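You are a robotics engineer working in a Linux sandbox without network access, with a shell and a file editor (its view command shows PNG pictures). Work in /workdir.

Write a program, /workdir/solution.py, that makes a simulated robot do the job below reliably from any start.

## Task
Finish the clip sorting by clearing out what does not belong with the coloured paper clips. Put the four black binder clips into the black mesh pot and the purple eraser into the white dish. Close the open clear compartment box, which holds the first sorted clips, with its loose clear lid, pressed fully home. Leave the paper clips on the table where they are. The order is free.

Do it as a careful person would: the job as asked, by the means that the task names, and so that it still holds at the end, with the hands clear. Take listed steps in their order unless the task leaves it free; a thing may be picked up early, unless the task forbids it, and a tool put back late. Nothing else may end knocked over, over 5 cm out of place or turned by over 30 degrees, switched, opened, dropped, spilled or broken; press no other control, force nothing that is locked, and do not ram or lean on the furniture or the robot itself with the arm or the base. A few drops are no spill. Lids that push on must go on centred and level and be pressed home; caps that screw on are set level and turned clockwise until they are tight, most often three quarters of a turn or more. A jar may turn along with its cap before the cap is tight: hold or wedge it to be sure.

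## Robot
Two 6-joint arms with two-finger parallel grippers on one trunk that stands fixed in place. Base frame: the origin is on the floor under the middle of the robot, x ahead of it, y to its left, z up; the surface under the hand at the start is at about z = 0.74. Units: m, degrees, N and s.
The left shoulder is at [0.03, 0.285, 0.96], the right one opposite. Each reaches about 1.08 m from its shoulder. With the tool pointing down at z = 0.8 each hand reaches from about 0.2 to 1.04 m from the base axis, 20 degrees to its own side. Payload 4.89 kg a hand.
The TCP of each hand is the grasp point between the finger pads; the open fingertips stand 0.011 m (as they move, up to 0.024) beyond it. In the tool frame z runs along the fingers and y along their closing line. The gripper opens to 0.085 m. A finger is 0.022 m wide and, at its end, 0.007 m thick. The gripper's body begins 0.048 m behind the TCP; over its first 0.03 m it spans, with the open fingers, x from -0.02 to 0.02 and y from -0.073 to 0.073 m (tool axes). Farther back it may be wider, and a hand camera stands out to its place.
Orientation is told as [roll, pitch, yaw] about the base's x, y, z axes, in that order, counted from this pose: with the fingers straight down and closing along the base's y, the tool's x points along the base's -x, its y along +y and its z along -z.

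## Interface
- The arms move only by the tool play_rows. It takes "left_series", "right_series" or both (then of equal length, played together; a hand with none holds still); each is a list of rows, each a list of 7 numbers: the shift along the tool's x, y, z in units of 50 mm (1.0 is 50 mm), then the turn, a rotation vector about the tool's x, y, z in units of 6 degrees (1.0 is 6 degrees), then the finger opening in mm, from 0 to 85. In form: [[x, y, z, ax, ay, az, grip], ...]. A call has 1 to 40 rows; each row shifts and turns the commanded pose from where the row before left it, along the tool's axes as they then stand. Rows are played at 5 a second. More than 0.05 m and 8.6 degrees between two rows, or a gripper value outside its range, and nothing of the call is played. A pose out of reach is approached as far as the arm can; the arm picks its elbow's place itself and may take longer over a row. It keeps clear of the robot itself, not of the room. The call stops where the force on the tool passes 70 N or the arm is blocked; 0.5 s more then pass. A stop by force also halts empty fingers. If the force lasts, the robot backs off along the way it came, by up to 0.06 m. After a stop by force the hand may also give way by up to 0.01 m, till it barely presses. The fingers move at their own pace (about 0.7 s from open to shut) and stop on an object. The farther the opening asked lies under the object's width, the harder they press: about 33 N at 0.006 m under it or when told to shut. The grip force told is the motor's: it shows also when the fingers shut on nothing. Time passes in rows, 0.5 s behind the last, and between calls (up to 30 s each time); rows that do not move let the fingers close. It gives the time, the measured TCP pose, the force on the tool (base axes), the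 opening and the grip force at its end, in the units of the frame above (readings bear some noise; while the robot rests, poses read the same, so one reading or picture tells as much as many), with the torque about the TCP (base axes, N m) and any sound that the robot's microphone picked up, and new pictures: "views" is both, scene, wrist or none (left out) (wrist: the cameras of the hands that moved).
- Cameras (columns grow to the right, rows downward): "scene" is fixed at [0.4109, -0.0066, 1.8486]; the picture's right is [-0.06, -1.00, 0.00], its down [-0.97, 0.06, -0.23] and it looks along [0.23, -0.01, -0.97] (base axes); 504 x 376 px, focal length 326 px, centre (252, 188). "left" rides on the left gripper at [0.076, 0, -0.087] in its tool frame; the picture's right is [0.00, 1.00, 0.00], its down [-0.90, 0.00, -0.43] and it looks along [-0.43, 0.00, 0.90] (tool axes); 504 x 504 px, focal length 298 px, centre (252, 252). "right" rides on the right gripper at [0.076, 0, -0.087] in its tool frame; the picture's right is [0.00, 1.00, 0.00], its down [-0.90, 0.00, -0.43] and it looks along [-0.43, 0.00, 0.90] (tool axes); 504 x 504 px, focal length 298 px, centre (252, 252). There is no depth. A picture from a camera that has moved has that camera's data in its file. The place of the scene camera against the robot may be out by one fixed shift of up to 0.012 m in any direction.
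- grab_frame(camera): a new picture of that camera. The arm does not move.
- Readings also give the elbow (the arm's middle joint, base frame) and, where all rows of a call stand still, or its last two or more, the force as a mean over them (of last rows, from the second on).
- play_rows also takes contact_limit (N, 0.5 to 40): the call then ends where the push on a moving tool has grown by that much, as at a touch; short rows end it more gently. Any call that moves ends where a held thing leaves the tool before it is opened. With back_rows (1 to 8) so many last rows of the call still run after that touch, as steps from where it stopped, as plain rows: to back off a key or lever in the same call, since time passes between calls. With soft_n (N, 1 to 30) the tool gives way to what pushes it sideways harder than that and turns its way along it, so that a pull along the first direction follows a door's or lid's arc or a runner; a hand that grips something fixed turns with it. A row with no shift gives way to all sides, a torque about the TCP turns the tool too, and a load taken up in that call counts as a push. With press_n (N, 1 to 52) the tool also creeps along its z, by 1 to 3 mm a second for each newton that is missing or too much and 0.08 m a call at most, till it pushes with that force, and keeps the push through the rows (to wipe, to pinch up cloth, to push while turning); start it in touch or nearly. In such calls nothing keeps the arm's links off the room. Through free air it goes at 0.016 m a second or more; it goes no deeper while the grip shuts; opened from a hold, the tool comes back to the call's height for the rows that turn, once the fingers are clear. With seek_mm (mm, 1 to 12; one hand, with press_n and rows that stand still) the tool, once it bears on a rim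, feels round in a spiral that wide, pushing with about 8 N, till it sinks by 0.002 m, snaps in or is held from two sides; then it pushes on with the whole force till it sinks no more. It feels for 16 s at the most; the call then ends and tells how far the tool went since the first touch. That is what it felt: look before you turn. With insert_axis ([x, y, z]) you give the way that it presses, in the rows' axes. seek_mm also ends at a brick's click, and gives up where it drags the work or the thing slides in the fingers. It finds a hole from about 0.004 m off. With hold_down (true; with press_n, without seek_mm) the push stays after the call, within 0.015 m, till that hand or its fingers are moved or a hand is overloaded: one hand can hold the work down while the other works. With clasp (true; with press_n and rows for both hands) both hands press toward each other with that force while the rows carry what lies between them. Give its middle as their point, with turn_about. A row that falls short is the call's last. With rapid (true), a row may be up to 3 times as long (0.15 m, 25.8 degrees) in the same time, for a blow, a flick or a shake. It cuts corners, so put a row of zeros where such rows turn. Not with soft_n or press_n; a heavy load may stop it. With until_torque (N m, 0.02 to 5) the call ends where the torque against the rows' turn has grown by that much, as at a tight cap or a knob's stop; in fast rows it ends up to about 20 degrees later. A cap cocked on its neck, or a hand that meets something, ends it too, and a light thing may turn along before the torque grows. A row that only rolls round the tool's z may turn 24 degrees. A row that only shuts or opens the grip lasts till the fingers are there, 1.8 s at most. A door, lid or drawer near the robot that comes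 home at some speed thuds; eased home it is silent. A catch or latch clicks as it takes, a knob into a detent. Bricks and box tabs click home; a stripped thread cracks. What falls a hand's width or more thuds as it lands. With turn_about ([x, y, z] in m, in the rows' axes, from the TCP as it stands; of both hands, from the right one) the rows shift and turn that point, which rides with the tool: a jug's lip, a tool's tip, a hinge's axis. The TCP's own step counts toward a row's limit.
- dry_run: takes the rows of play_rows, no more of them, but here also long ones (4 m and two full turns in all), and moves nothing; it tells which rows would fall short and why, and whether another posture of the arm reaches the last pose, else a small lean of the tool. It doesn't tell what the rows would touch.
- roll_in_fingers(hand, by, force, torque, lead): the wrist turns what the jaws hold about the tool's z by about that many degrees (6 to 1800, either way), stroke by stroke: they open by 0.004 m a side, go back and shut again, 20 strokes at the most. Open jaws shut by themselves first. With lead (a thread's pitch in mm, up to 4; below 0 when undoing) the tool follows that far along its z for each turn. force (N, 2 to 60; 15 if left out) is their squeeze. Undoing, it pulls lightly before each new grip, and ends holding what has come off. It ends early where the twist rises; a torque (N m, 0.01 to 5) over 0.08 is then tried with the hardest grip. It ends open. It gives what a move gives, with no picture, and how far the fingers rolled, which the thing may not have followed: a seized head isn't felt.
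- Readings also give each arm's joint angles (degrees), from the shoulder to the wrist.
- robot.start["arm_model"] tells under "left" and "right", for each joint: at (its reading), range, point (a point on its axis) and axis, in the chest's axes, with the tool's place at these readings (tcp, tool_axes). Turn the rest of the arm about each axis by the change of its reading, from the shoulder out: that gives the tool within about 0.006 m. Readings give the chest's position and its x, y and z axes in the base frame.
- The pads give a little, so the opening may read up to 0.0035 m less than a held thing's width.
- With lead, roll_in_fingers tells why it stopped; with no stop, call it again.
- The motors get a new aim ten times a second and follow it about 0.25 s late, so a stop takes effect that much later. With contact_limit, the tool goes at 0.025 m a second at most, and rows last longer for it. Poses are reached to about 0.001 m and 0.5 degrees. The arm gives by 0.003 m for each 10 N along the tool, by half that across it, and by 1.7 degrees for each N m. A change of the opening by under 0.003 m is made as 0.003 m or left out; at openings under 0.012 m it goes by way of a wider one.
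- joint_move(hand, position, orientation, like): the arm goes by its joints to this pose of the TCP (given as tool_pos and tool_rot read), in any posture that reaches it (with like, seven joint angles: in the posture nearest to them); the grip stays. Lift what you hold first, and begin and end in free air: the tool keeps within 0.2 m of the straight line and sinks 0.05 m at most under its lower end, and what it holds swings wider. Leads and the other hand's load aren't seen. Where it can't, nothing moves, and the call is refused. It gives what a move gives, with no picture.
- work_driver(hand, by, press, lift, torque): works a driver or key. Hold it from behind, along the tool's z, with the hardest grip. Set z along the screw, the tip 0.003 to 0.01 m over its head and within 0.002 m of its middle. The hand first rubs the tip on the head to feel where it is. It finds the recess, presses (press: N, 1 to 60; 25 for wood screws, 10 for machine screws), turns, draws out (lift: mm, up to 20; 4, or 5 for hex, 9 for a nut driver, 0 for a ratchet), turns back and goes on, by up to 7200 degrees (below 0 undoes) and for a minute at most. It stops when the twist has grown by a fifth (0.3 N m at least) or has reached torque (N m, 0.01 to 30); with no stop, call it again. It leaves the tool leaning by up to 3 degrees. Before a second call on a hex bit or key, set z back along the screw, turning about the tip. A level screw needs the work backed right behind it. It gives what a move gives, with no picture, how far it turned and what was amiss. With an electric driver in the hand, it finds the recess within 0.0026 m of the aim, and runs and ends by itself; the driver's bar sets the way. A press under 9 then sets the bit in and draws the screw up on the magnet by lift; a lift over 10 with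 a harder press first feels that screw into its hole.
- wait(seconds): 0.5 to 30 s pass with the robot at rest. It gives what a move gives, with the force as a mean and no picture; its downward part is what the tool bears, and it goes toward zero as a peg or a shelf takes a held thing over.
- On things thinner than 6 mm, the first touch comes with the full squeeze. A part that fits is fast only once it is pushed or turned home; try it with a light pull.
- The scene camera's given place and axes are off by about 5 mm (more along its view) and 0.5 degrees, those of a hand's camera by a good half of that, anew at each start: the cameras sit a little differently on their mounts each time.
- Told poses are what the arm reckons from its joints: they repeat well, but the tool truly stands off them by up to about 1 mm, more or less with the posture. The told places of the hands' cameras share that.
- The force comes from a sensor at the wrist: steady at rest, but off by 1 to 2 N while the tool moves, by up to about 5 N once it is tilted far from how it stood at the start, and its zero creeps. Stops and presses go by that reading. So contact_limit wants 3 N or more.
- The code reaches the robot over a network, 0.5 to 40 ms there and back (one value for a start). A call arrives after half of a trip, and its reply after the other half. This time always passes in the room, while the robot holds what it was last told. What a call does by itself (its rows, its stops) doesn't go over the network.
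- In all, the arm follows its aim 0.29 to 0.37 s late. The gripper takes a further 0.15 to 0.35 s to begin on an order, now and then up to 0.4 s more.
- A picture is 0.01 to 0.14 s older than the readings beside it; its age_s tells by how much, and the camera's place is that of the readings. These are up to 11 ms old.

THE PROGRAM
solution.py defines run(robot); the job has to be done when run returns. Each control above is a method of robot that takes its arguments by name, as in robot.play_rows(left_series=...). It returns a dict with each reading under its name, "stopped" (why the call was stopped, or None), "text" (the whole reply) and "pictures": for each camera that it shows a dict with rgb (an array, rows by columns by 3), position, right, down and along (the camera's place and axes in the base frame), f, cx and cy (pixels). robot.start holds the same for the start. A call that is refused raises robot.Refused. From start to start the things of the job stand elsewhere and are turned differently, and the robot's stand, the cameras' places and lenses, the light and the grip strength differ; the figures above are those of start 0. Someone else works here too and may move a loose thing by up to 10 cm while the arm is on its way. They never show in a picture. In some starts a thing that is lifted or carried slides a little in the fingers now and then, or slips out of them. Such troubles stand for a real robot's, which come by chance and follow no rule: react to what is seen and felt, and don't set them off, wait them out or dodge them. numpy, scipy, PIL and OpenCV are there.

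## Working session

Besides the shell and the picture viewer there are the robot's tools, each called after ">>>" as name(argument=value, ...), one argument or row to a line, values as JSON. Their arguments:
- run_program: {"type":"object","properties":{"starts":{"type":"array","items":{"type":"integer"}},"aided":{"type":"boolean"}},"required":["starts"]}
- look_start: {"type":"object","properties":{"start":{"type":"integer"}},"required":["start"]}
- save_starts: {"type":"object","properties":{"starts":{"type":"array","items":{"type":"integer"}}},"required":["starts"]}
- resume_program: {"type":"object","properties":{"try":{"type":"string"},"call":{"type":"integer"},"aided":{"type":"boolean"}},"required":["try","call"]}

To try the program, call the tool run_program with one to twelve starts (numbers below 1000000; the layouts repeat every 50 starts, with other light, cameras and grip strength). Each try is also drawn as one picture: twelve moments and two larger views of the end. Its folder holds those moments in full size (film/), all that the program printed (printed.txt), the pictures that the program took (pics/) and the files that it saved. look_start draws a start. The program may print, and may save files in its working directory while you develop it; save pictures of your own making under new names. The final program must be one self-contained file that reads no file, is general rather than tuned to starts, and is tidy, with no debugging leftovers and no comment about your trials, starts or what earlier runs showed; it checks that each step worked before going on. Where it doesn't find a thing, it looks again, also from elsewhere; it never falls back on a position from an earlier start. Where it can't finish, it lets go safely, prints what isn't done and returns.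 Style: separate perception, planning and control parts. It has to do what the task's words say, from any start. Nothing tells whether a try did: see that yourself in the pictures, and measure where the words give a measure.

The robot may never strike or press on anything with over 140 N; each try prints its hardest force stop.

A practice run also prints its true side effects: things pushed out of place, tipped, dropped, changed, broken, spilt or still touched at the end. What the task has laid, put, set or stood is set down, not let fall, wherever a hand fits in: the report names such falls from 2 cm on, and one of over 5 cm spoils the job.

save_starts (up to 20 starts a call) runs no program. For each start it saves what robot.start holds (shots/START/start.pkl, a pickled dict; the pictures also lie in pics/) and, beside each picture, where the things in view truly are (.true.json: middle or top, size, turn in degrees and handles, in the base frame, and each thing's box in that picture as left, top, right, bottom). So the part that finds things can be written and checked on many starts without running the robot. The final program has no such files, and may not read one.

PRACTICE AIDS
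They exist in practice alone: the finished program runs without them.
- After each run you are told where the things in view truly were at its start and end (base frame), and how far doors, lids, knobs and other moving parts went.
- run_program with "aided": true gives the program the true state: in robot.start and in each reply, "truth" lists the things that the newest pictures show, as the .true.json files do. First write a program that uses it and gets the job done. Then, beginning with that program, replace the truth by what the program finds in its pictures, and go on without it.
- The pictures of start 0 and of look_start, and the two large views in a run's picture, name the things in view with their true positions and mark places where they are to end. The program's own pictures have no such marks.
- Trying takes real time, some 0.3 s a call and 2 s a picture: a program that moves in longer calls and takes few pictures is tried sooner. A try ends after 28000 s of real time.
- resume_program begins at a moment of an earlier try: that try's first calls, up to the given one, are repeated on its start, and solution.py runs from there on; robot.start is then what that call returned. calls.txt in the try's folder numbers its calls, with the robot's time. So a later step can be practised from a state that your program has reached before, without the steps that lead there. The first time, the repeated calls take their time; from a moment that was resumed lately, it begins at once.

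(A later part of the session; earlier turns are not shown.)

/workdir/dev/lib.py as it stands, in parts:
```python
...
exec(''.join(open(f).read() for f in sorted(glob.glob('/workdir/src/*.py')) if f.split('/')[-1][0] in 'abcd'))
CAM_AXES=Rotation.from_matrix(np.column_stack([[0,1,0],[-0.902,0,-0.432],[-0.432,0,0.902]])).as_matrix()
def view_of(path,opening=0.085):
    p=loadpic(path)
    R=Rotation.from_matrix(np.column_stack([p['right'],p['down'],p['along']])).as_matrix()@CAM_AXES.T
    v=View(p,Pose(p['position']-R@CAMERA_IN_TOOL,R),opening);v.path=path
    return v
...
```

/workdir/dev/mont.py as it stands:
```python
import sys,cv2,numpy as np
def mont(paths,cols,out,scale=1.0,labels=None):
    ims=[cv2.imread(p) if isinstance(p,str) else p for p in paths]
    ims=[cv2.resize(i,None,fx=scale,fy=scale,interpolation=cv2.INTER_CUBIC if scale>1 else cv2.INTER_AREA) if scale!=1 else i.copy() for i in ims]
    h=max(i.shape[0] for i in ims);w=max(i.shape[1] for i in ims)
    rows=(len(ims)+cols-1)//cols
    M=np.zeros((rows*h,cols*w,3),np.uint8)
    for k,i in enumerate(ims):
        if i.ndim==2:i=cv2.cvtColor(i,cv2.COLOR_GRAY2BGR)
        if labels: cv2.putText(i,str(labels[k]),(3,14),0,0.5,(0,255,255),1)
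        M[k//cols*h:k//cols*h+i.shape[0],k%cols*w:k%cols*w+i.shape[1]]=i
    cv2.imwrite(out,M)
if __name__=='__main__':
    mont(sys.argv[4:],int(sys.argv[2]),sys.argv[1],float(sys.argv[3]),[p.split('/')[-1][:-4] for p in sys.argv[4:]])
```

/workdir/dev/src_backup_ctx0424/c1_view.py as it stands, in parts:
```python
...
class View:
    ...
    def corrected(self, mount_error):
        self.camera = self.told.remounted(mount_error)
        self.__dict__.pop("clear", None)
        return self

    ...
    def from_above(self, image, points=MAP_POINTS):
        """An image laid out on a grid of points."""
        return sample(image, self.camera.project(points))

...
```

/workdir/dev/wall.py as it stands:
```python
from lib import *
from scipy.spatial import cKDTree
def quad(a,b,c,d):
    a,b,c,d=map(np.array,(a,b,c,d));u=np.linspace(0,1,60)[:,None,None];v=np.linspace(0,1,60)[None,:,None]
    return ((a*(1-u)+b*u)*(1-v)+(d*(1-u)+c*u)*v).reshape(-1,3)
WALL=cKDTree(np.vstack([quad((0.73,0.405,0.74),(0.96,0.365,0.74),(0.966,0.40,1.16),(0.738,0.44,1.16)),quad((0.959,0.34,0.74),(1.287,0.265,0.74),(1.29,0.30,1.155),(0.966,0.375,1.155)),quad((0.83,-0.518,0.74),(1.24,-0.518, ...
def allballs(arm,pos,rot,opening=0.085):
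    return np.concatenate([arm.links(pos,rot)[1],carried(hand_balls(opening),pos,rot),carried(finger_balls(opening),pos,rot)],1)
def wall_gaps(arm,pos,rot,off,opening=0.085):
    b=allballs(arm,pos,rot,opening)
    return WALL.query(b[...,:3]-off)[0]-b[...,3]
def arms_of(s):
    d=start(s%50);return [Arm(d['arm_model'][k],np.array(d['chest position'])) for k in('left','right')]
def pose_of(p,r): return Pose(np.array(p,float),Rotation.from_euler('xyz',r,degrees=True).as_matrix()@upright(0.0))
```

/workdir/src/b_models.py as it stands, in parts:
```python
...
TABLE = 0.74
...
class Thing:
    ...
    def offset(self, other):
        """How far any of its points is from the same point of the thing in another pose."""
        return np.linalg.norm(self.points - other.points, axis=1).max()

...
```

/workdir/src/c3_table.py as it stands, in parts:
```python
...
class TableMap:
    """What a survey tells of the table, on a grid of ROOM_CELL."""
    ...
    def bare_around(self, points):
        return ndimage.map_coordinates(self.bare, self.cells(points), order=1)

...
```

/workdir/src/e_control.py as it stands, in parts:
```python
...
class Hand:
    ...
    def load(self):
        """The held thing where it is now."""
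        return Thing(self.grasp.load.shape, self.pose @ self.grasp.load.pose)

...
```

>>> run_program(
  starts=[170,176,177,178,150,152,174,158],
  aided=true,
)

```text
start 170: the program ran to its end; ended at 190 s after 75 calls; force stops 0; side effects: none; picture: runs/026_start170/film.png
truly, at the start (base frame, m): compartment box middle [0.49, 0.053, 0.75], turned -90.0 degrees; binder clip middle [0.844, -0.208, 0.748], turned -5.0 degrees; pen pot middle [0.535, -0.365, 0.789], turned -174.0 degrees; binder clip middle [0.775, -0.098, 0.748], turned -41.0 degrees; binder clip middle [0.823, 0.147, 0.748], turned -40.0 degrees; binder clip middle [0.673, -0.047, 0.748], turned -94.0 degrees; eraser middle [0.989, 0.131, 0.746], turned 74.0 degrees; weighing dish middle [0.877, -0.327, 0.752], turned 85.0 degrees; paper clip middle [0.503, 0.08, 0.743], turned -90.0 degrees; power key middle [0.718, -0.295, 0.757], slid to -0.0 (shut 0.0, open 0.002); paper clip middle [0.477, 0.081, 0.743], turned -90.0 degrees; paper clip middle [0.503, 0.019, 0.743], turned -90.0 degrees; tare key middle [0.718, -0.375, 0.757], slid to -0.0 (shut 0.0, open 0.002); paper clip middle [0.477, 0.019, 0.743], turned -90.0 degrees; box lid middle [0.54, -0.11, 0.743], turned -90.0 degrees; counting scale middle [0.76, -0.335, 0.751], turned -90.0 degrees
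truly, at the end (base frame, m): compartment box middle [0.49, 0.053, 0.75], turned -90.0 degrees; binder clip middle [0.844, -0.208, 0.748], turned -5.0 degrees; pen pot middle [0.535, -0.365, 0.789], turned -174.0 degrees; binder clip middle [0.775, -0.098, 0.748], turned -41.0 degrees; binder clip middle [0.823, 0.147, 0.748], turned -40.0 degrees; binder clip middle [0.673, -0.047, 0.748], turned -94.0 degrees; eraser middle [0.88, -0.328, 0.762], turned -30.0 degrees; weighing dish middle [0.88, -0.328, 0.752], turned 85.0 degrees
truly, parts that move: power key slides from 0 (shut) to 2 (open) mm: -0 at the start, -0 to -0 on the way, -0 at the end; tare key slides from 0 (shut) to 2 (open) mm: -0 at the start, -0 to -0 on the way, -0 at the end; blue-edged board turns from 4 (shut) to -50 (open) degrees: 0 at the start, 0 to 0 on the way, 0 at the end
Not done: the box is not closed; binder clips not known to be in the pot: 4.

start 176: the program ran to its end; ended at 188 s after 74 calls; force stops 0; side effects: clip green was pushed out of place; clip blue was pushed out of place; clip green was pushed out of place; picture: runs/026_start176/film.png
truly, at the start (base frame, m): compartment box middle [0.49, 0.053, 0.75], turned -90.0 degrees; binder clip middle [0.833, -0.118, 0.748], turned 23.0 degrees; pen pot middle [0.604, -0.379, 0.789], turned -176.0 degrees; binder clip middle [0.765, -0.048, 0.748], turned 58.0 degrees; binder clip middle [0.809, 0.17, 0.748], turned -92.0 degrees; binder clip middle [0.61, -0.033, 0.748], turned -130.0 degrees; eraser middle [1.012, 0.095, 0.746], turned -55.0 degrees; weighing dish middle [0.949, -0.289, 0.752], turned 39.0 degrees; paper clip middle [0.503, 0.08, 0.743], turned -90.0 degrees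; paper clip middle [0.477, 0.081, 0.743], turned -90.0 degrees; paper clip middle [0.503, 0.019, 0.743], turned -90.0 degrees; paper clip middle [0.477, 0.019, 0.743], turned -90.0 degrees; tare key middle [0.718, -0.375, 0.757], slid to -0.0 (shut 0.0, open 0.002); power key middle [0.718, -0.295, 0.757], slid to -0.0 (shut 0.0, open 0.002); box lid middle [0.54, -0.11, 0.743], turned -90.0 degrees; paper clip middle [0.862, 0.0, 0.741], turned -85.0 degrees
truly, at the end (base frame, m): compartment box middle [0.49, 0.053, 0.75], turned -90.0 degrees; binder clip middle [0.833, -0.118, 0.748], turned 23.0 degrees; pen pot middle [0.604, -0.379, 0.789], turned -176.0 degrees; binder clip middle [0.765, -0.048, 0.748], turned 58.0 degrees; binder clip middle [0.809, 0.17, 0.748], turned -92.0 degrees; binder clip middle [0.61, -0.033, 0.748], turned -130.0 degrees; eraser middle [0.95, -0.287, 0.762], turned -88.0 degrees; weighing dish middle [0.95, -0.287, 0.752], turned 40.0 degrees
truly, parts that move: tare key slides from 0 (shut) to 2 (open) mm: -0 at the start, -0 to -0 on the way, -0 at the end; power key slides from 0 (shut) to 2 (open) mm: -0 at the start, -0 to -0 on the way, -0 at the end; blue-edged board turns from 4 (shut) to -50 (open) degrees: 0 at the start, 0 to 0 on the way, 0 at the end; wide cable flap turns from 0 (shut) to 100 (open) degrees: -0 at the start, -0 to -0 on the way, -0 at the end; narrow cable flap turns from 0 (shut) to 100 (open) degrees: -0 at the start, -0 to -0 on the way, -0 at the end
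Not done: the box is not closed; binder clips not known to be in the pot: 4.

start 177: the program ran to its end; ended at 254 s after 89 calls; force stops 0; side effects: none; picture: runs/026_start177/film.png
truly, at the start (base frame, m): compartment box middle [0.49, 0.053, 0.75], turned -90.0 degrees; binder clip middle [0.859, -0.157, 0.748], turned 142.0 degrees; pen pot middle [0.537, -0.208, 0.789], turned 96.0 degrees; binder clip middle [0.787, -0.069, 0.748], turned -30.0 degrees; binder clip middle [0.812, 0.107, 0.748], turned 140.0 degrees; binder clip middle [0.657, -0.031, 0.748], turned -108.0 degrees; eraser middle [0.97, 0.151, 0.746], turned 102.0 degrees; weighing dish middle [0.976, -0.258, 0.752], turned -112.0 degrees; tare key middle [0.718, -0.375, 0.757], slid to -0.0 (shut 0.0, open 0.002); power key middle [0.718, -0.295, 0.757], slid to -0.0 (shut 0.0, open 0.002); counting scale middle [0.76, -0.335, 0.751], turned -90.0 degrees; paper clip middle [0.503, 0.08, 0.743], turned -90.0 degrees; pick-up magnet middle [0.75, -0.56, 0.77], turned -90.0 degrees; paper clip middle [0.477, 0.081, 0.743], turned -90.0 degrees; paper clip middle [0.503, 0.019, 0.743], turned -90.0 degrees; box lid middle [0.54, -0.11, 0.743], turned -90.0 degrees
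truly, at the end (base frame, m): compartment box middle [0.49, 0.053, 0.75], turned -90.0 degrees; binder clip middle [0.859, -0.157, 0.748], turned 142.0 degrees; pen pot middle [0.537, -0.208, 0.789], turned 96.0 degrees; binder clip middle [0.787, -0.069, 0.748], turned -30.0 degrees; binder clip middle [0.812, 0.107, 0.748], turned 140.0 degrees; binder clip middle [0.657, -0.031, 0.748], turned -108.0 degrees; eraser middle [0.974, -0.258, 0.761], turned 80.0 degrees; weighing dish middle [0.975, -0.258, 0.752], turned -112.0 degrees
truly, parts that move: tare key slides from 0 (shut) to 2 (open) mm: -0 at the start, -0 to -0 on the way, -0 at the end; power key slides from 0 (shut) to 2 (open) mm: -0 at the start, -0 to -0 on the way, -0 at the end; blue-edged board turns from 4 (shut) to -50 (open) degrees: 0 at the start, 0 to 0 on the way, 0 at the end; wide cable flap turns from 0 (shut) to 100 (open) degrees: -0 at the start, -0 to -0 on the way, -0 at the end; narrow cable flap turns from 0 (shut) to 100 (open) degrees: -0 at the start, -0 to -0 on the way, -0 at the end
Not done: the box is not closed; binder clips not known to be in the pot: 4.

start 178: the program ran to its end; ended at 193 s after 73 calls; force stops 0; side effects: none; picture: runs/026_start178/film.png
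truly, at the start (base frame, m): compartment box middle [0.44, 0.103, 0.75], turned -90.0 degrees; binder clip middle [0.816, -0.163, 0.748], turned 127.0 degrees; pen pot middle [0.661, -0.107, 0.789], turned -104.0 degrees; binder clip middle [0.75, -0.022, 0.748], turned -82.0 degrees; binder clip middle [0.796, 0.132, 0.748], turned 138.0 degrees; binder clip middle [0.667, 0.031, 0.748], turned 164.0 degrees; eraser middle [0.936, 0.175, 0.746], turned -175.0 degrees; weighing dish middle [0.959, -0.274, 0.752], turned 77.0 degrees; paper clip middle [0.453, 0.131, 0.743], turned -90.0 degrees; paper clip middle [0.453, 0.069, 0.743], turned -90.0 degrees; power key middle [0.668, -0.245, 0.757], slid to -0.0 (shut 0.0, open 0.002); outer white lead middle [0.818, 0.405, 0.743]; paper clip middle [0.846, 0.095, 0.741], turned -116.0 degrees; paper clip middle [0.812, 0.05, 0.741], turned -85.0 degrees; inner white lead middle [0.808, 0.427, 0.743]; tare key middle [0.668, -0.325, 0.757], slid to -0.0 (shut 0.0, open 0.002)
truly, at the end (base frame, m): compartment box middle [0.44, 0.103, 0.75], turned -90.0 degrees; binder clip middle [0.816, -0.163, 0.748], turned 127.0 degrees; pen pot middle [0.661, -0.107, 0.789], turned -104.0 degrees; binder clip middle [0.75, -0.022, 0.748], turned -82.0 degrees; binder clip middle [0.796, 0.132, 0.748], turned 138.0 degrees; binder clip middle [0.667, 0.031, 0.748], turned 164.0 degrees; eraser middle [0.963, -0.275, 0.762], turned 153.0 degrees; weighing dish middle [0.962, -0.275, 0.752], turned 76.0 degrees
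truly, parts that move: power key slides from 0 (shut) to 2 (open) mm: -0 at the start, -0 to -0 on the way, -0 at the end; tare key slides from 0 (shut) to 2 (open) mm: -0 at the start, -0 to -0 on the way, -0 at the end; blue-edged board turns from 4 (shut) to -50 (open) degrees: 0 at the start, 0 to 0 on the way, 0 at the end; wide cable flap turns from 0 (shut) to 100 (open) degrees: -0 at the start, -0 to -0 on the way, -0 at the end
Not done: the box is not closed; binder clips not known to be in the pot: 4.

start 150: the program ran to its end; ended at 258 s after 93 calls; force stops 0; side effects: none; picture: runs/026_start150/film.png
truly, at the start (base frame, m): compartment box middle [0.49, 0.103, 0.75], turned -90.0 degrees; binder clip middle [0.849, -0.104, 0.748], turned -92.0 degrees; pen pot middle [0.61, -0.233, 0.789], turned 86.0 degrees; binder clip middle [0.769, -0.009, 0.748], turned -139.0 degrees; binder clip middle [0.81, 0.26, 0.748], turned -178.0 degrees; binder clip middle [0.662, 0.024, 0.748], turned -162.0 degrees; eraser middle [1.001, 0.213, 0.746], turned -164.0 degrees; weighing dish middle [0.994, -0.27, 0.752], turned -13.0 degrees; power key middle [0.718, -0.245, 0.757], slid to -0.0 (shut 0.0, open 0.002); box lid middle [0.54, -0.06, 0.743], turned -90.0 degrees; tare key middle [0.718, -0.325, 0.757], slid to -0.0 (shut 0.0, open 0.002); counting scale middle [0.76, -0.285, 0.751], turned -90.0 degrees; paper clip middle [0.503, 0.13, 0.743], turned -90.0 degrees; paper clip middle [0.503, 0.069, 0.743], turned -90.0 degrees; paper clip middle [0.477, 0.069, 0.743], turned -90.0 degrees
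truly, at the end (base frame, m): compartment box middle [0.49, 0.103, 0.75], turned -90.0 degrees; binder clip middle [0.849, -0.104, 0.748], turned -92.0 degrees; pen pot middle [0.61, -0.233, 0.789], turned 86.0 degrees; binder clip middle [0.769, -0.009, 0.748], turned -139.0 degrees; binder clip middle [0.81, 0.26, 0.748], turned -178.0 degrees; binder clip middle [0.662, 0.024, 0.748], turned -162.0 degrees; eraser middle [0.993, -0.269, 0.763], turned 158.0 degrees; weighing dish middle [0.993, -0.269, 0.752], turned -14.0 degrees
truly, parts that move: power key slides from 0 (shut) to 2 (open) mm: -0 at the start, -0 to -0 on the way, -0 at the end; tare key slides from 0 (shut) to 2 (open) mm: -0 at the start, -0 to -0 on the way, -0 at the end; blue-edged board turns from 4 (shut) to -50 (open) degrees: 0 at the start, 0 to 0 on the way, 0 at the end; wide cable flap turns from 0 (shut) to 100 (open) degrees: -0 at the start, -0 to -0 on the way, -0 at the end; narrow cable flap turns from 0 (shut) to 100 (open) degrees: -0 at the start, -0 to -0 on the way, -0 at the end
Not done: the box is not closed; binder clips not known to be in the pot: 4.

start 152: the program ran to its end; ended at 191 s after 72 calls; force stops 0; side effects: none; picture: runs/026_start152/film.png
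truly, at the start (base frame, m): compartment box middle [0.54, 0.153, 0.75], turned -90.0 degrees; binder clip middle [0.954, -0.061, 0.748], turned -88.0 degrees; pen pot middle [0.608, -0.289, 0.789], turned -137.0 degrees; binder clip middle [0.864, 0.002, 0.748], turned -118.0 degrees; binder clip middle [0.897, 0.265, 0.748], turned 143.0 degrees; binder clip middle [0.643, 0.077, 0.748], turned -134.0 degrees; eraser middle [0.992, 0.286, 0.746], turned 32.0 degrees; weighing dish middle [1.099, -0.218, 0.752], turned -102.0 degrees; box lid middle [0.59, -0.01, 0.743], turned -90.0 degrees; power key middle [0.768, -0.195, 0.757], slid to -0.0 (shut 0.0, open 0.002); tare key middle [0.768, -0.275, 0.757], slid to -0.0 (shut 0.0, open 0.002); counting scale middle [0.81, -0.235, 0.751], turned -90.0 degrees; paper clip middle [0.527, 0.181, 0.743], turned -90.0 degrees; paper clip middle [0.527, 0.119, 0.743], turned -90.0 degrees; paper clip middle [0.553, 0.119, 0.743], turned -90.0 degrees
truly, at the end (base frame, m): compartment box middle [0.54, 0.153, 0.75], turned -90.0 degrees; binder clip middle [0.954, -0.061, 0.748], turned -88.0 degrees; pen pot middle [0.608, -0.289, 0.789], turned -137.0 degrees; binder clip middle [0.864, 0.002, 0.748], turned -118.0 degrees; binder clip middle [0.897, 0.265, 0.748], turned 143.0 degrees; binder clip middle [0.643, 0.077, 0.748], turned -134.0 degrees; eraser middle [1.1, -0.218, 0.761], turned 2.0 degrees; weighing dish middle [1.1, -0.218, 0.752], turned -102.0 degrees
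truly, parts that move: power key slides from 0 (shut) to 2 (open) mm: -0 at the start, -0 to -0 on the way, -0 at the end; tare key slides from 0 (shut) to 2 (open) mm: -0 at the start, -0 to -0 on the way, -0 at the end; blue-edged board turns from 4 (shut) to -50 (open) degrees: 0 at the start, 0 to 0 on the way, 0 at the end; wide cable flap turns from 0 (shut) to 100 (open) degrees: -0 at the start, -0 to -0 on the way, -0 at the end
Not done: the box is not closed; binder clips not known to be in the pot: 4.

start 174: the program ran to its end; ended at 240 s after 87 calls; force stops 0; side effects: none; picture: runs/026_start174/film.png
truly, at the start (base frame, m): compartment box middle [0.49, 0.153, 0.75], turned -90.0 degrees; binder clip middle [0.894, -0.164, 0.748], turned -131.0 degrees; pen pot middle [0.593, -0.28, 0.789], turned -107.0 degrees; binder clip middle [0.747, -0.009, 0.748], turned -76.0 degrees; binder clip middle [0.842, 0.205, 0.748], turned -102.0 degrees; binder clip middle [0.652, 0.046, 0.748], turned 96.0 degrees; eraser middle [0.97, 0.258, 0.746], turned 119.0 degrees; weighing dish middle [0.993, -0.156, 0.752], turned -167.0 degrees; paper clip middle [0.503, 0.18, 0.743], turned -90.0 degrees; paper clip middle [0.477, 0.181, 0.743], turned -90.0 degrees; paper clip middle [0.503, 0.119, 0.743], turned -90.0 degrees; paper clip middle [0.477, 0.119, 0.743], turned -90.0 degrees; power key middle [0.718, -0.195, 0.757], slid to -0.0 (shut 0.0, open 0.002); outer white lead middle [0.868, 0.455, 0.743]; box lid middle [0.54, -0.01, 0.743], turned -90.0 degrees; paper clip middle [0.896, 0.145, 0.741], turned -116.0 degrees
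truly, at the end (base frame, m): compartment box middle [0.49, 0.153, 0.75], turned -90.0 degrees; binder clip middle [0.894, -0.164, 0.748], turned -131.0 degrees; pen pot middle [0.593, -0.28, 0.789], turned -107.0 degrees; binder clip middle [0.747, -0.009, 0.748], turned -76.0 degrees; binder clip middle [0.842, 0.205, 0.748], turned -102.0 degrees; binder clip middle [0.652, 0.046, 0.748], turned 96.0 degrees; eraser middle [0.993, -0.156, 0.761], turned 168.0 degrees; weighing dish middle [0.992, -0.156, 0.752], turned -167.0 degrees
truly, parts that move: power key slides from 0 (shut) to 2 (open) mm: -0 at the start, -0 to -0 on the way, -0 at the end; tare key slides from 0 (shut) to 2 (open) mm: -0 at the start, -0 to -0 on the way, -0 at the end; blue-edged board turns from 4 (shut) to -50 (open) degrees: 0 at the start, 0 to 0 on the way, 0 at the end; wide cable flap turns from 0 (shut) to 100 (open) degrees: -0 at the start, -0 to -0 on the way, -0 at the end
Not done: the box is not closed; binder clips not known to be in the pot: 4.

start 158: the program ran to its end; ended at 186 s after 74 calls; force stops 0; side effects: none; picture: runs/026_start158/film.png
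truly, at the start (base frame, m): compartment box middle [0.49, 0.103, 0.75], turned -90.0 degrees; binder clip middle [0.85, -0.122, 0.748], turned 92.0 degrees; pen pot middle [0.55, -0.31, 0.789], turned 148.0 degrees; binder clip middle [0.751, -0.039, 0.748], turned 28.0 degrees; binder clip middle [0.792, 0.221, 0.748], turned 93.0 degrees; binder clip middle [0.644, -0.011, 0.748], turned 175.0 degrees; eraser middle [0.899, 0.25, 0.746], turned -102.0 degrees; weighing dish middle [1.05, -0.299, 0.752], turned -52.0 degrees; paper clip middle [0.477, 0.131, 0.743], turned -90.0 degrees; tare key middle [0.718, -0.325, 0.757], slid to -0.0 (shut 0.0, open 0.002); power key middle [0.718, -0.245, 0.757], slid to -0.0 (shut 0.0, open 0.002); counting scale middle [0.76, -0.285, 0.751], turned -90.0 degrees; paper clip middle [0.503, 0.069, 0.743], turned -90.0 degrees; paper clip middle [0.477, 0.069, 0.743], turned -90.0 degrees; pick-up magnet middle [0.75, -0.51, 0.77], turned -90.0 degrees; short cardboard screen middle [1.038, -0.496, 0.935], turned -90.0 degrees
truly, at the end (base frame, m): compartment box middle [0.49, 0.103, 0.75], turned -90.0 degrees; binder clip middle [0.85, -0.122, 0.748], turned 92.0 degrees; pen pot middle [0.55, -0.31, 0.789], turned 148.0 degrees; binder clip middle [0.751, -0.039, 0.748], turned 28.0 degrees; binder clip middle [0.792, 0.221, 0.748], turned 93.0 degrees; binder clip middle [0.644, -0.011, 0.748], turned 175.0 degrees; eraser middle [1.051, -0.3, 0.761], turned 166.0 degrees; weighing dish middle [1.051, -0.299, 0.752], turned -52.0 degrees
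truly, parts that move: tare key slides from 0 (shut) to 2 (open) mm: -0 at the start, -0 to -0 on the way, -0 at the end; power key slides from 0 (shut) to 2 (open) mm: -0 at the start, -0 to -0 on the way, -0 at the end; blue-edged board turns from 4 (shut) to -50 (open) degrees: 0 at the start, 0 to 0 on the way, 0 at the end; wide cable flap turns from 0 (shut) to 100 (open) degrees: -0 at the start, -0 to -0 on the way, -0 at the end
Not done: the box is not closed; binder clips not known to be in the pot: 4.
```

```bash
cd /workdir && sed -n '/STOCK/,$p' runs/026_start176/log.txt | grep -v truth | cut -c1-230; for r in runs/026*; do echo $r; grep -E "SLID|find_again eraser|SETBACK" $r/log.txt | cut -c1-150; done
```

```text
STOCK 29s 
    pot 0.88 [0.6036, -0.3783, 0.74] [0.0, 0.0, 0.0] 
    dish 0.99 [0.9482, -0.2887, 0.74] [0.0, 0.0, 0.0] 
    box 0.92 [0.4883, 0.0498, 0.74] [89.8, 0.0, 0.0] 
    eraser 0.93 [1.0117, 0.0935, 0.746] [-53.2, 0.0, 0.0] 
    lid 0.91 [0.5385, -0.1101, 0.74] [90.1, 0.0, 0.0] 
    binder clip 0.92 [0.7774, -0.056, 0.7469] [148.2, 8.0, 0.0] 
    binder clip 0.91 [0.5969, -0.0229, 0.7469] [-40.0, 8.0, 0.0] 
    binder clip 0.90 [0.7928, 0.1698, 0.7469] [-2.3, 8.0, 0.0] 
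    binder clip 0.83 [0.8375, -0.1324, 0.7469] [112.0, 8.0, -0.0] 
    alike [([0.93, 0.0], 0.63)] in dish False out 4
plan_pick eraser 0.93 [1.0117, 0.0935, 0.746] [-53.2, 0.0, 0.0] -> side 1.0 w0.0 c0.9/0.1 axis[ 0.57  0.15 -0.81] relay None slide [-7.00000000e-02  8.57252759e-18  0.00000000e+00] 2.4s
plan_path [[0.34, -0.42, 1.2]] 0.3s
  #39 t98.5 r rows11  [0.3406, -0.42, 1.1999] [0.1, 0.0, 0.0] w0.0853 F[0.9, -0.1, -0.5] M[0.0, 0.15, -0.01]  
plan_path [[0.64, 0.18, 0.82], [0.72, 0.15, 0.82], [1.01, 0.09, 0.82]] 0.2s
  #40 t107.5 l rows40  [0.9444, 0.1038, 0.8207] [0.4, -35.9, 14.5] w0.0853 F[-0.2, 0.8, 0.2] M[-0.09, 0.04, -0.06]  
  #41 t108.8 l rows3  [1.0065, 0.0919, 0.821] [-0.2, -35.8, 15.0] w0.0853 F[-0.3, 0.2, -0.4] M[-0.01, -0.02, -0.03]  
  #42 pic left
find_again eraser 0.99 [1.0109, 0.0922, 0.746] [-54.0, 0.0, 0.0] moved [-0.8 -1.3  0. ] 0.1s
  #43 t110.9 l rows2  [1.0065, 0.0919, 0.8209] [-0.2, -35.9, 15.0] w0.0 F[0.3, 0.4, -0.5] M[-0.03, 0.07, -0.03]  
  #44 t112.4 l rows4  [1.006, 0.0908, 0.791] [-0.2, -35.9, 14.5] w0.0 F[-0.4, -0.5, -0.3] M[0.09, 0.0, 0.05]  
  #45 t115.6 l rows18 {'contact_limit': 3} [1.0058, 0.0911, 0.7772] [-0.2, -35.9, 14.5] w0.0 F[-1.0, 0.1, 0.5] M[0.02, -0.08, -0.01] stopped in row 13 (left hand): the force on the tool changed by as much as was asked; the  
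  #46 t116.5 l rows1  [1.0058, 0.0911, 0.7771] [-0.2, -36.0, 14.5] w0.0 F[-1.2, 0.2, 3.2] M[0.04, -0.11, 0.01]  
  #47 t121.6 l rows22 {'contact_limit': 15} [0.9354, 0.0912, 0.7773] [-0.2, -35.9, 14.5] w0.0 F[0.5, -0.7, 3.7] M[0.15, 0.06, 0.09]  
  #48 t123.5 l rows6  [0.9353, 0.0911, 0.8219] [-0.2, -35.8, 14.5] w0.0 F[-0.3, 0.1, -0.7] M[0.02, -0.04, -0.03]  
SLID to eraser 0.93 [0.9405, 0.0923, 0.746] [-54.0, 0.0, 0.0]
plan_pick eraser 0.93 [0.9405, 0.0923, 0.746] [-54.0, 0.0, 0.0] -> side 1.0 w0.0 c0.2/-1.4 axis[ 0.27  0.15 -0.95] relay None slide [-0.06761481 -0.01811733  0.        ] 2.9s
plan_path [[0.94, 0.09, 0.82]] 0.2s
  #49 t128.3 l rows5  [0.9404, 0.0926, 0.8221] [0.1, -18.4, 29.8] w0.0853 F[-0.4, 0.2, 0.2] M[-0.03, -0.03, -0.02]  
  #50 pic left
find_again eraser 0.98 [0.9408, 0.0924, 0.746] [-54.7, 0.0, 0.0] moved [0.3 0.1 0. ] 0.1s
  #51 t130.4 l rows2  [0.9405, 0.0926, 0.8221] [0.1, -18.4, 29.8] w0.0 F[0.1, 0.0, 0.3] M[0.0, 0.05, 0.01]  
  #52 t131.9 l rows4  [0.9407, 0.0926, 0.7924] [0.2, -18.3, 29.3] w0.0 F[-0.4, 0.9, 0.3] M[-0.12, -0.02, -0.03]  
  #53 t135.2 l rows18 {'contact_limit': 3} [0.9408, 0.0926, 0.7776] [0.1, -18.4, 29.3] w0.0 F[-0.3, -0.2, 0.9] M[0.02, -0.03, 0.01] stopped in row 14 (left hand): the force on the tool changed by as much as was asked; the  
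  #54 t136.1 l rows1  [0.9408, 0.0926, 0.7776] [0.1, -18.4, 29.3] w0.0 F[-1.3, 0.3, 3.1] M[0.01, -0.05, -0.01]  
  #55 t141.0 l rows21 {'contact_limit': 15} [0.8741, 0.075, 0.7777] [0.1, -18.5, 29.4] w0.0 F[1.6, 0.5, 3.4] M[-0.01, 0.05, -0.01]  
  #56 t142.9 l rows6  [0.8743, 0.0754, 0.8224] [0.1, -18.4, 29.3] w0.0 F[0.2, 0.2, -0.2] M[0.0, 0.05, -0.01]  
SLID to eraser 0.93 [0.8741, 0.0748, 0.746] [-54.7, 0.0, 0.0]
plan_pick eraser 0.93 [0.8741, 0.0748, 0.746] [-54.7, 0.0, 0.0] -> side -1.0 w0.062 c1.2/1.4 axis[ 0.21  0.15 -0.97] relay None slide None 0.3s
plan_path [[0.34, 0.42, 1.2]] 0.3s
  #57 t149.3 l rows26  [0.3431, 0.4219, 1.2018] [0.0, 0.2, -0.1] w0.085 F[0.0, 0.8, -0.3] M[-0.11, 0.0, 0.0]  
plan_path [[0.87, 0.07, 0.81]] 0.2s
  #58 t156.0 r rows29  [0.8723, 0.0733, 0.8083] [0.1, -14.8, 35.4] w0.0853 F[0.0, -0.1, 0.2] M[0.01, 0.0, 0.01]  
  #59 pic right
find_again eraser 0.97 [0.8726, 0.0777, 0.746] [-53.9, 0.0, 0.0] moved [-1.5  2.8  0. ] 0.1s
  #60 t157.4 r rows3  [0.8709, 0.0762, 0.7889] [0.1, -14.8, 35.9] w0.0781 F[0.6, 0.7, -0.2] M[-0.1, 0.09, 0.0]  
  #61 t160.6 r rows13 {'contact_limit': 4.0} [0.871, 0.076, 0.7633] [0.1, -14.8, 35.9] w0.0781 F[0.3, 0.0, 0.1] M[0.01, 0.06, 0.01]  
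  #62 t162.3 r rows2  [0.8714, 0.0758, 0.7655] [-0.1, -15.0, 35.9] w0.0623 F[0.9, -0.3, 3.3] M[-0.05, 0.02, -0.01]  
  #63 t164.2 r rows6  [0.8711, 0.0761, 0.8081] [0.1, -14.8, 35.9] w0.0623 F[-0.1, 0.3, -1.1] M[-0.01, -0.03, -0.04]  
  #64 pic right
find_in_hand eraser 0.97 [0.8742, 0.0765, 0.7901] [-53.5, -0.1, -2.8] slid [-0.2 -2.   0.7] [-0.   2.8 -0.4] 0.1s
plan_path [[0.7, -0.01, 0.81], [0.73, -0.15, 0.81], [0.95, -0.29, 0.82]] 0.2s
  #65 t171.8 r rows33  [0.9492, -0.2863, 0.8163] [0.0, -5.2, 0.4] w0.0623 F[0.5, 0.3, -1.4] M[-0.04, 0.07, 0.0]  
  #66 t172.7 r rows1  [0.9488, -0.2874, 0.8203] [0.1, -4.7, -0.1] w0.0623 F[1.1, 0.5, -1.0] M[-0.06, 0.17, -0.02]  
  #67 pic right
find_in_hand eraser 0.72 [0.9489, -0.2885, 0.8018] [-89.3, 0.0, -13.1] slid [-0.6  0.4  0.4] [ 0.   0.2 -0.2] 0.1s
find_again dish 0.98 [0.9493, -0.2878, 0.74] [0.0, 0.0, 0.0] moved [1.1 0.8 0. ] 0.0s
  #68 t174.1 r rows3  [0.9492, -0.2868, 0.8034] [0.1, -4.7, -0.1] w0.0623 F[0.7, 0.1, -0.1] M[-0.01, 0.11, 0.01]  
  #69 t176.5 r rows9 {'contact_limit': 3} [0.9495, -0.2866, 0.7849] [0.1, -4.7, -0.1] w0.0623 F[0.7, 0.2, -0.5] M[-0.04, 0.09, 0.01]  
  #70 t177.8 r rows2  [0.9495, -0.2865, 0.785] [0.1, -4.7, -0.1] w0.0684 F[0.7, 0.2, -0.2] M[-0.05, 0.09, 0.01]  
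  #71 t179.5 r rows5  [0.9495, -0.2867, 0.8201] [0.2, -4.3, -0.1] w0.0684 F[0.3, -0.2, -0.9] M[0.03, 0.05, 0.0]  
  #72 t181.0 r rows2  [0.9495, -0.2867, 0.8202] [0.2, -4.3, -0.1] w0.0853 F[0.5, -0.2, -0.5] M[0.02, 0.07, 0.0]  
  #73 pic right
eraser_lies_in True 0.0s
plan_path [[0.68, -0.27, 1.08], [0.44, -0.33, 1.08], [0.34, -0.42, 1.2]] 0.2s
  #74 t187.7 r rows29  [0.342, -0.4187, 1.2027] [0.1, 0.2, 0.1] w0.0853 F[1.3, 0.7, -1.2] M[-0.1, 0.21, -0.02]  
runs/026_start150
find_again eraser 0.90 [1.0011, 0.2127, 0.746] [-163.8, 0.0, 0.0] moved [0.5 0.2 0. ] 0.1s
SLID to eraser 0.95 [0.9909, 0.1431, 0.746] [-163.8, 0.0, 0.0]
find_again eraser 0.96 [0.99, 0.1426, 0.746] [-164.8, 0.0, 0.0] moved [-0.9 -0.5  0. ] 0.1s
SLID to eraser 0.95 [0.9209, 0.1423, 0.746] [-164.8, 0.0, 0.0]
find_again eraser 0.90 [0.9818, 0.1667, 0.746] [-164.6, 0.0, 0.0] moved [60.9 24.3  0. ] 0.5s
find_again eraser 0.94 [0.9848, 0.168, 0.746] [-164.6, 0.0, 0.0] moved [3.  1.4 0. ] 0.1s
find_again eraser 0.97 [0.7814, 0.0994, 0.746] [-179.1, 0.0, 0.0] moved [ 0.1 -0.4  0. ] 0.1s
runs/026_start152
find_again eraser 0.90 [0.9936, 0.2868, 0.746] [32.2, 0.0, 0.0] moved [ 0.1 -0.6  0. ] 0.1s
SLID to eraser 0.96 [0.9843, 0.217, 0.746] [32.2, 0.0, 0.0]
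find_again eraser 0.97 [0.9826, 0.2155, 0.746] [32.9, 0.0, 0.0] moved [-1.7 -1.6  0. ] 0.1s
SLID to eraser 0.96 [0.9221, 0.1816, 0.746] [32.9, 0.0, 0.0]
find_again eraser 0.97 [0.9246, 0.1815, 0.746] [32.7, 0.0, 0.0] moved [ 2.4 -0.   0. ] 0.1s
runs/026_start158
find_again eraser 0.95 [0.8993, 0.2494, 0.746] [-102.7, 0.0, 0.0] moved [ 0.3 -0.1  0. ] 0.1s
SLID to eraser 0.99 [0.8575, 0.1944, 0.746] [-102.7, 0.0, 0.0]
find_again eraser 0.98 [0.8572, 0.1938, 0.746] [-102.3, 0.0, 0.0] moved [-0.3 -0.6  0. ] 0.1s
SLID to eraser 0.99 [0.857, 0.1241, 0.746] [-102.3, 0.0, 0.0]
find_again eraser 0.95 [0.8574, 0.1222, 0.746] [-102.4, 0.0, 0.0] moved [ 0.4 -2.   0. ] 0.1s
runs/026_start170
find_again eraser 0.97 [0.9894, 0.1306, 0.746] [73.1, 0.0, 0.0] moved [-1.1 -0.3  0. ] 0.1s
SLID to eraser 0.97 [0.9253, 0.1032, 0.746] [73.1, 0.0, 0.0]
find_again eraser 0.96 [0.9255, 0.1045, 0.746] [73.1, 0.0, 0.0] moved [0.2 1.3 0. ] 0.1s
SLID to eraser 0.97 [0.8707, 0.0625, 0.746] [73.1, 0.0, 0.0]
find_again eraser 0.97 [0.8698, 0.0608, 0.746] [74.1, 0.0, 0.0] moved [-0.9 -1.7  0. ] 0.1s
runs/026_start174
find_again eraser 0.95 [0.9703, 0.2573, 0.746] [118.7, 0.0, 0.0] moved [-0.1 -1.8  0. ] 0.1s
SLID to eraser 0.98 [0.9614, 0.1886, 0.746] [118.7, 0.0, 0.0]
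find_again eraser 0.95 [0.9609, 0.1881, 0.746] [118.9, 0.0, 0.0] moved [-0.5 -0.5  0. ] 0.1s
SLID to eraser 0.98 [0.9177, 0.2422, 0.746] [118.9, 0.0, 0.0]
find_again eraser 0.96 [0.9162, 0.2444, 0.746] [119.6, 0.0, 0.0] moved [-1.4  2.2  0. ] 0.1s
find_again eraser 0.98 [0.7643, 0.1381, 0.746] [180.0, 0.0, 0.0] moved [ 4.2 -0.9  0. ] 0.1s
runs/026_start176
find_again eraser 0.99 [1.0109, 0.0922, 0.746] [-54.0, 0.0, 0.0] moved [-0.8 -1.3  0. ] 0.1s
SLID to eraser 0.93 [0.9405, 0.0923, 0.746] [-54.0, 0.0, 0.0]
find_again eraser 0.98 [0.9408, 0.0924, 0.746] [-54.7, 0.0, 0.0] moved [0.3 0.1 0. ] 0.1s
SLID to eraser 0.93 [0.8741, 0.0748, 0.746] [-54.7, 0.0, 0.0]
find_again eraser 0.97 [0.8726, 0.0777, 0.746] [-53.9, 0.0, 0.0] moved [-1.5  2.8  0. ] 0.1s
runs/026_start177
find_again eraser 0.98 [0.9689, 0.1516, 0.746] [101.4, 0.0, 0.0] moved [-1.3  0.2  0. ] 0.1s
SLID to eraser 0.98 [0.9055, 0.1246, 0.746] [101.4, 0.0, 0.0]
find_again eraser 0.98 [0.9045, 0.1244, 0.746] [101.6, 0.0, 0.0] moved [-1.1 -0.2  0. ] 0.1s
SLID to eraser 0.98 [0.8699, 0.1841, 0.746] [101.6, 0.0, 0.0]
find_again eraser 0.97 [0.9645, 0.1512, 0.746] [98.5, 0.0, 0.0] moved [ 94.7 -33.    0. ] 0.7s
find_again eraser 0.98 [0.9641, 0.1515, 0.746] [98.6, 0.0, 0.0] moved [-0.4  0.4  0. ] 0.1s
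SLID to eraser 0.98 [0.9001, 0.1244, 0.746] [98.6, 0.0, 0.0]
find_again eraser 0.95 [0.9014, 0.1238, 0.746] [99.8, 0.0, 0.0] moved [ 1.4 -0.6  0. ] 0.1s
runs/026_start178
find_again eraser 0.95 [0.936, 0.1726, 0.746] [-174.6, 0.0, 0.0] moved [ 0.7 -2.1  0. ] 0.1s
SLID to eraser 0.97 [0.8668, 0.1718, 0.746] [-174.6, 0.0, 0.0]
find_again eraser 0.95 [0.866, 0.1718, 0.746] [-175.0, 0.0, 0.0] moved [-0.9 -0.   0. ] 0.1s
SLID to eraser 0.97 [0.8316, 0.2317, 0.746] [-175.0, 0.0, 0.0]
find_again eraser 0.92 [0.8284, 0.2355, 0.746] [-175.2, 0.0, 0.0] moved [-3.2  3.8  0. ] 0.1s
```

View /workdir/runs/026_start176/film.png

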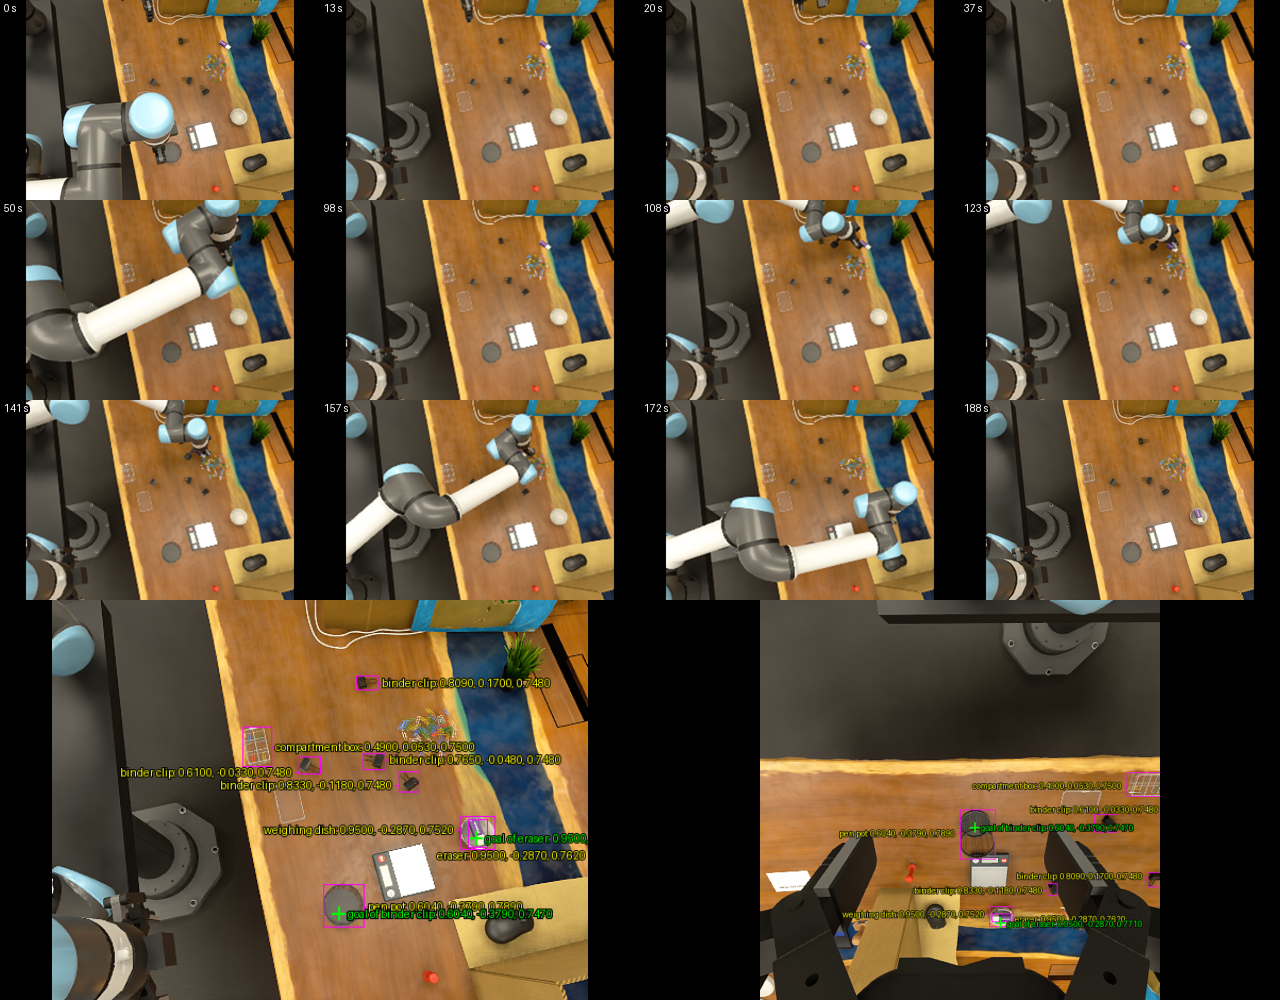

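```bash
cd /workdir && cat > dev/t34.py <<'E'
from wall import *
import pickle
ims=[]
for run in ['026_start176','026_start170','026_start178','026_start152','026_start158','026_start174']:
    s=int(run.split('start')[1]);off=offset(s%50)
    room,bare,errs=pickle.load(open(f'runs/{run}/map.pkl','rb'));table=TableMap(np.float32(room),np.float32(bare))
    fs=sorted(glob.glob(f'runs/{run}/pics/*left.png'))
    fs=[f for f in fs if '000_' not in f][:8]
    v=view_of(fs[4]).corrected(errs[0])
    g=np.stack(np.meshgrid(np.arange(1.12,0.72,-0.001),np.arange(0.3,-0.1,-0.001),[TABLE],indexing='ij'),-1)[:,:,0]+off
    im=np.dstack([v.from_above(np.float32(v.rgb[...,c]),g) for c in (2,1,0)]).astype(np.uint8).copy()
    b=table.bare_around(g)
    for lv,c in ((0.005,(0,0,255)),(0.02,(0,255,255)),(0.04,(0,255,0))):
        cs,_=cv2.findContours(np.uint8(b>lv),cv2.RETR_LIST,cv2.CHAIN_APPROX_NONE);cv2.drawContours(im,cs,-1,c,1)
    ims.append(im)
cv2.imwrite('view/g.png',np.vstack([np.hstack(ims[:3]),np.hstack(ims[3:])]))
E
python3 dev/t34.py
```

```text
Traceback (most recent call last):
  File "/workdir/dev/t34.py", line 9, in <module>
    v=view_of(fs[4]).corrected(errs[0])
      ~~~~~~~^^^^^^^
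  File "/workdir/dev/lib.py", line 9, in view_of
    v=View(p,Pose(p['position']-R@CAMERA_IN_TOOL,R),opening);v.path=path
                                  ^^^^^^^^^^^^^^
NameError: name 'CAMERA_IN_TOOL' is not defined
```

View /workdir/view/g.png

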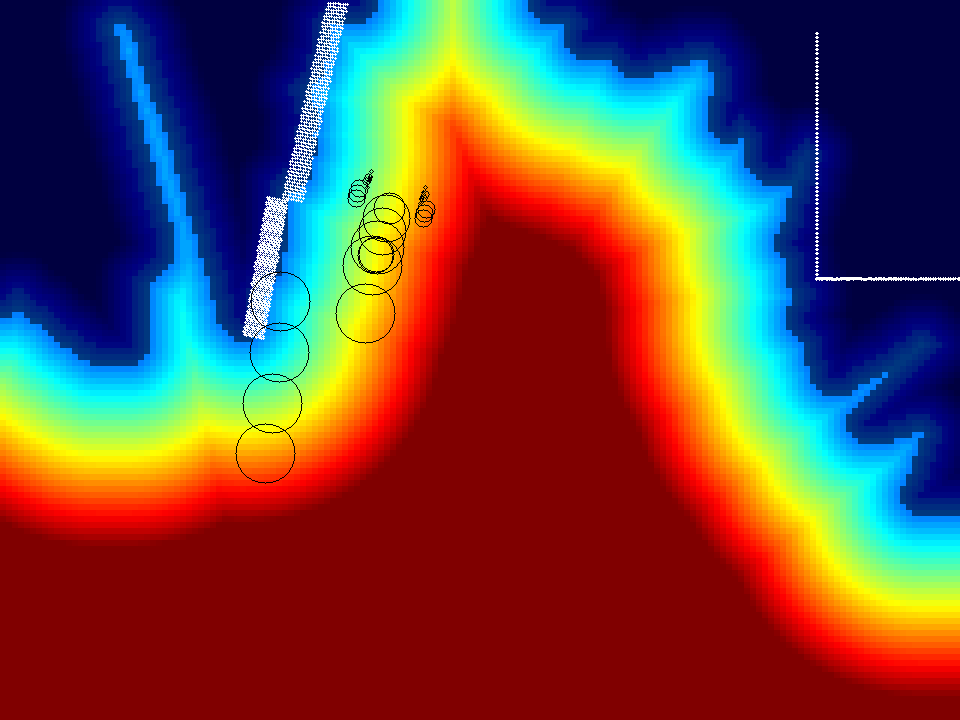

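```bash
cd /workdir && sed -i 's/^CAM_AXES=/CAMERA_IN_TOOL=np.array([0.076,0,-0.087])\nCAM_AXES=/' dev/lib.py && python3 dev/t34.py
```

```text
(no output)
```

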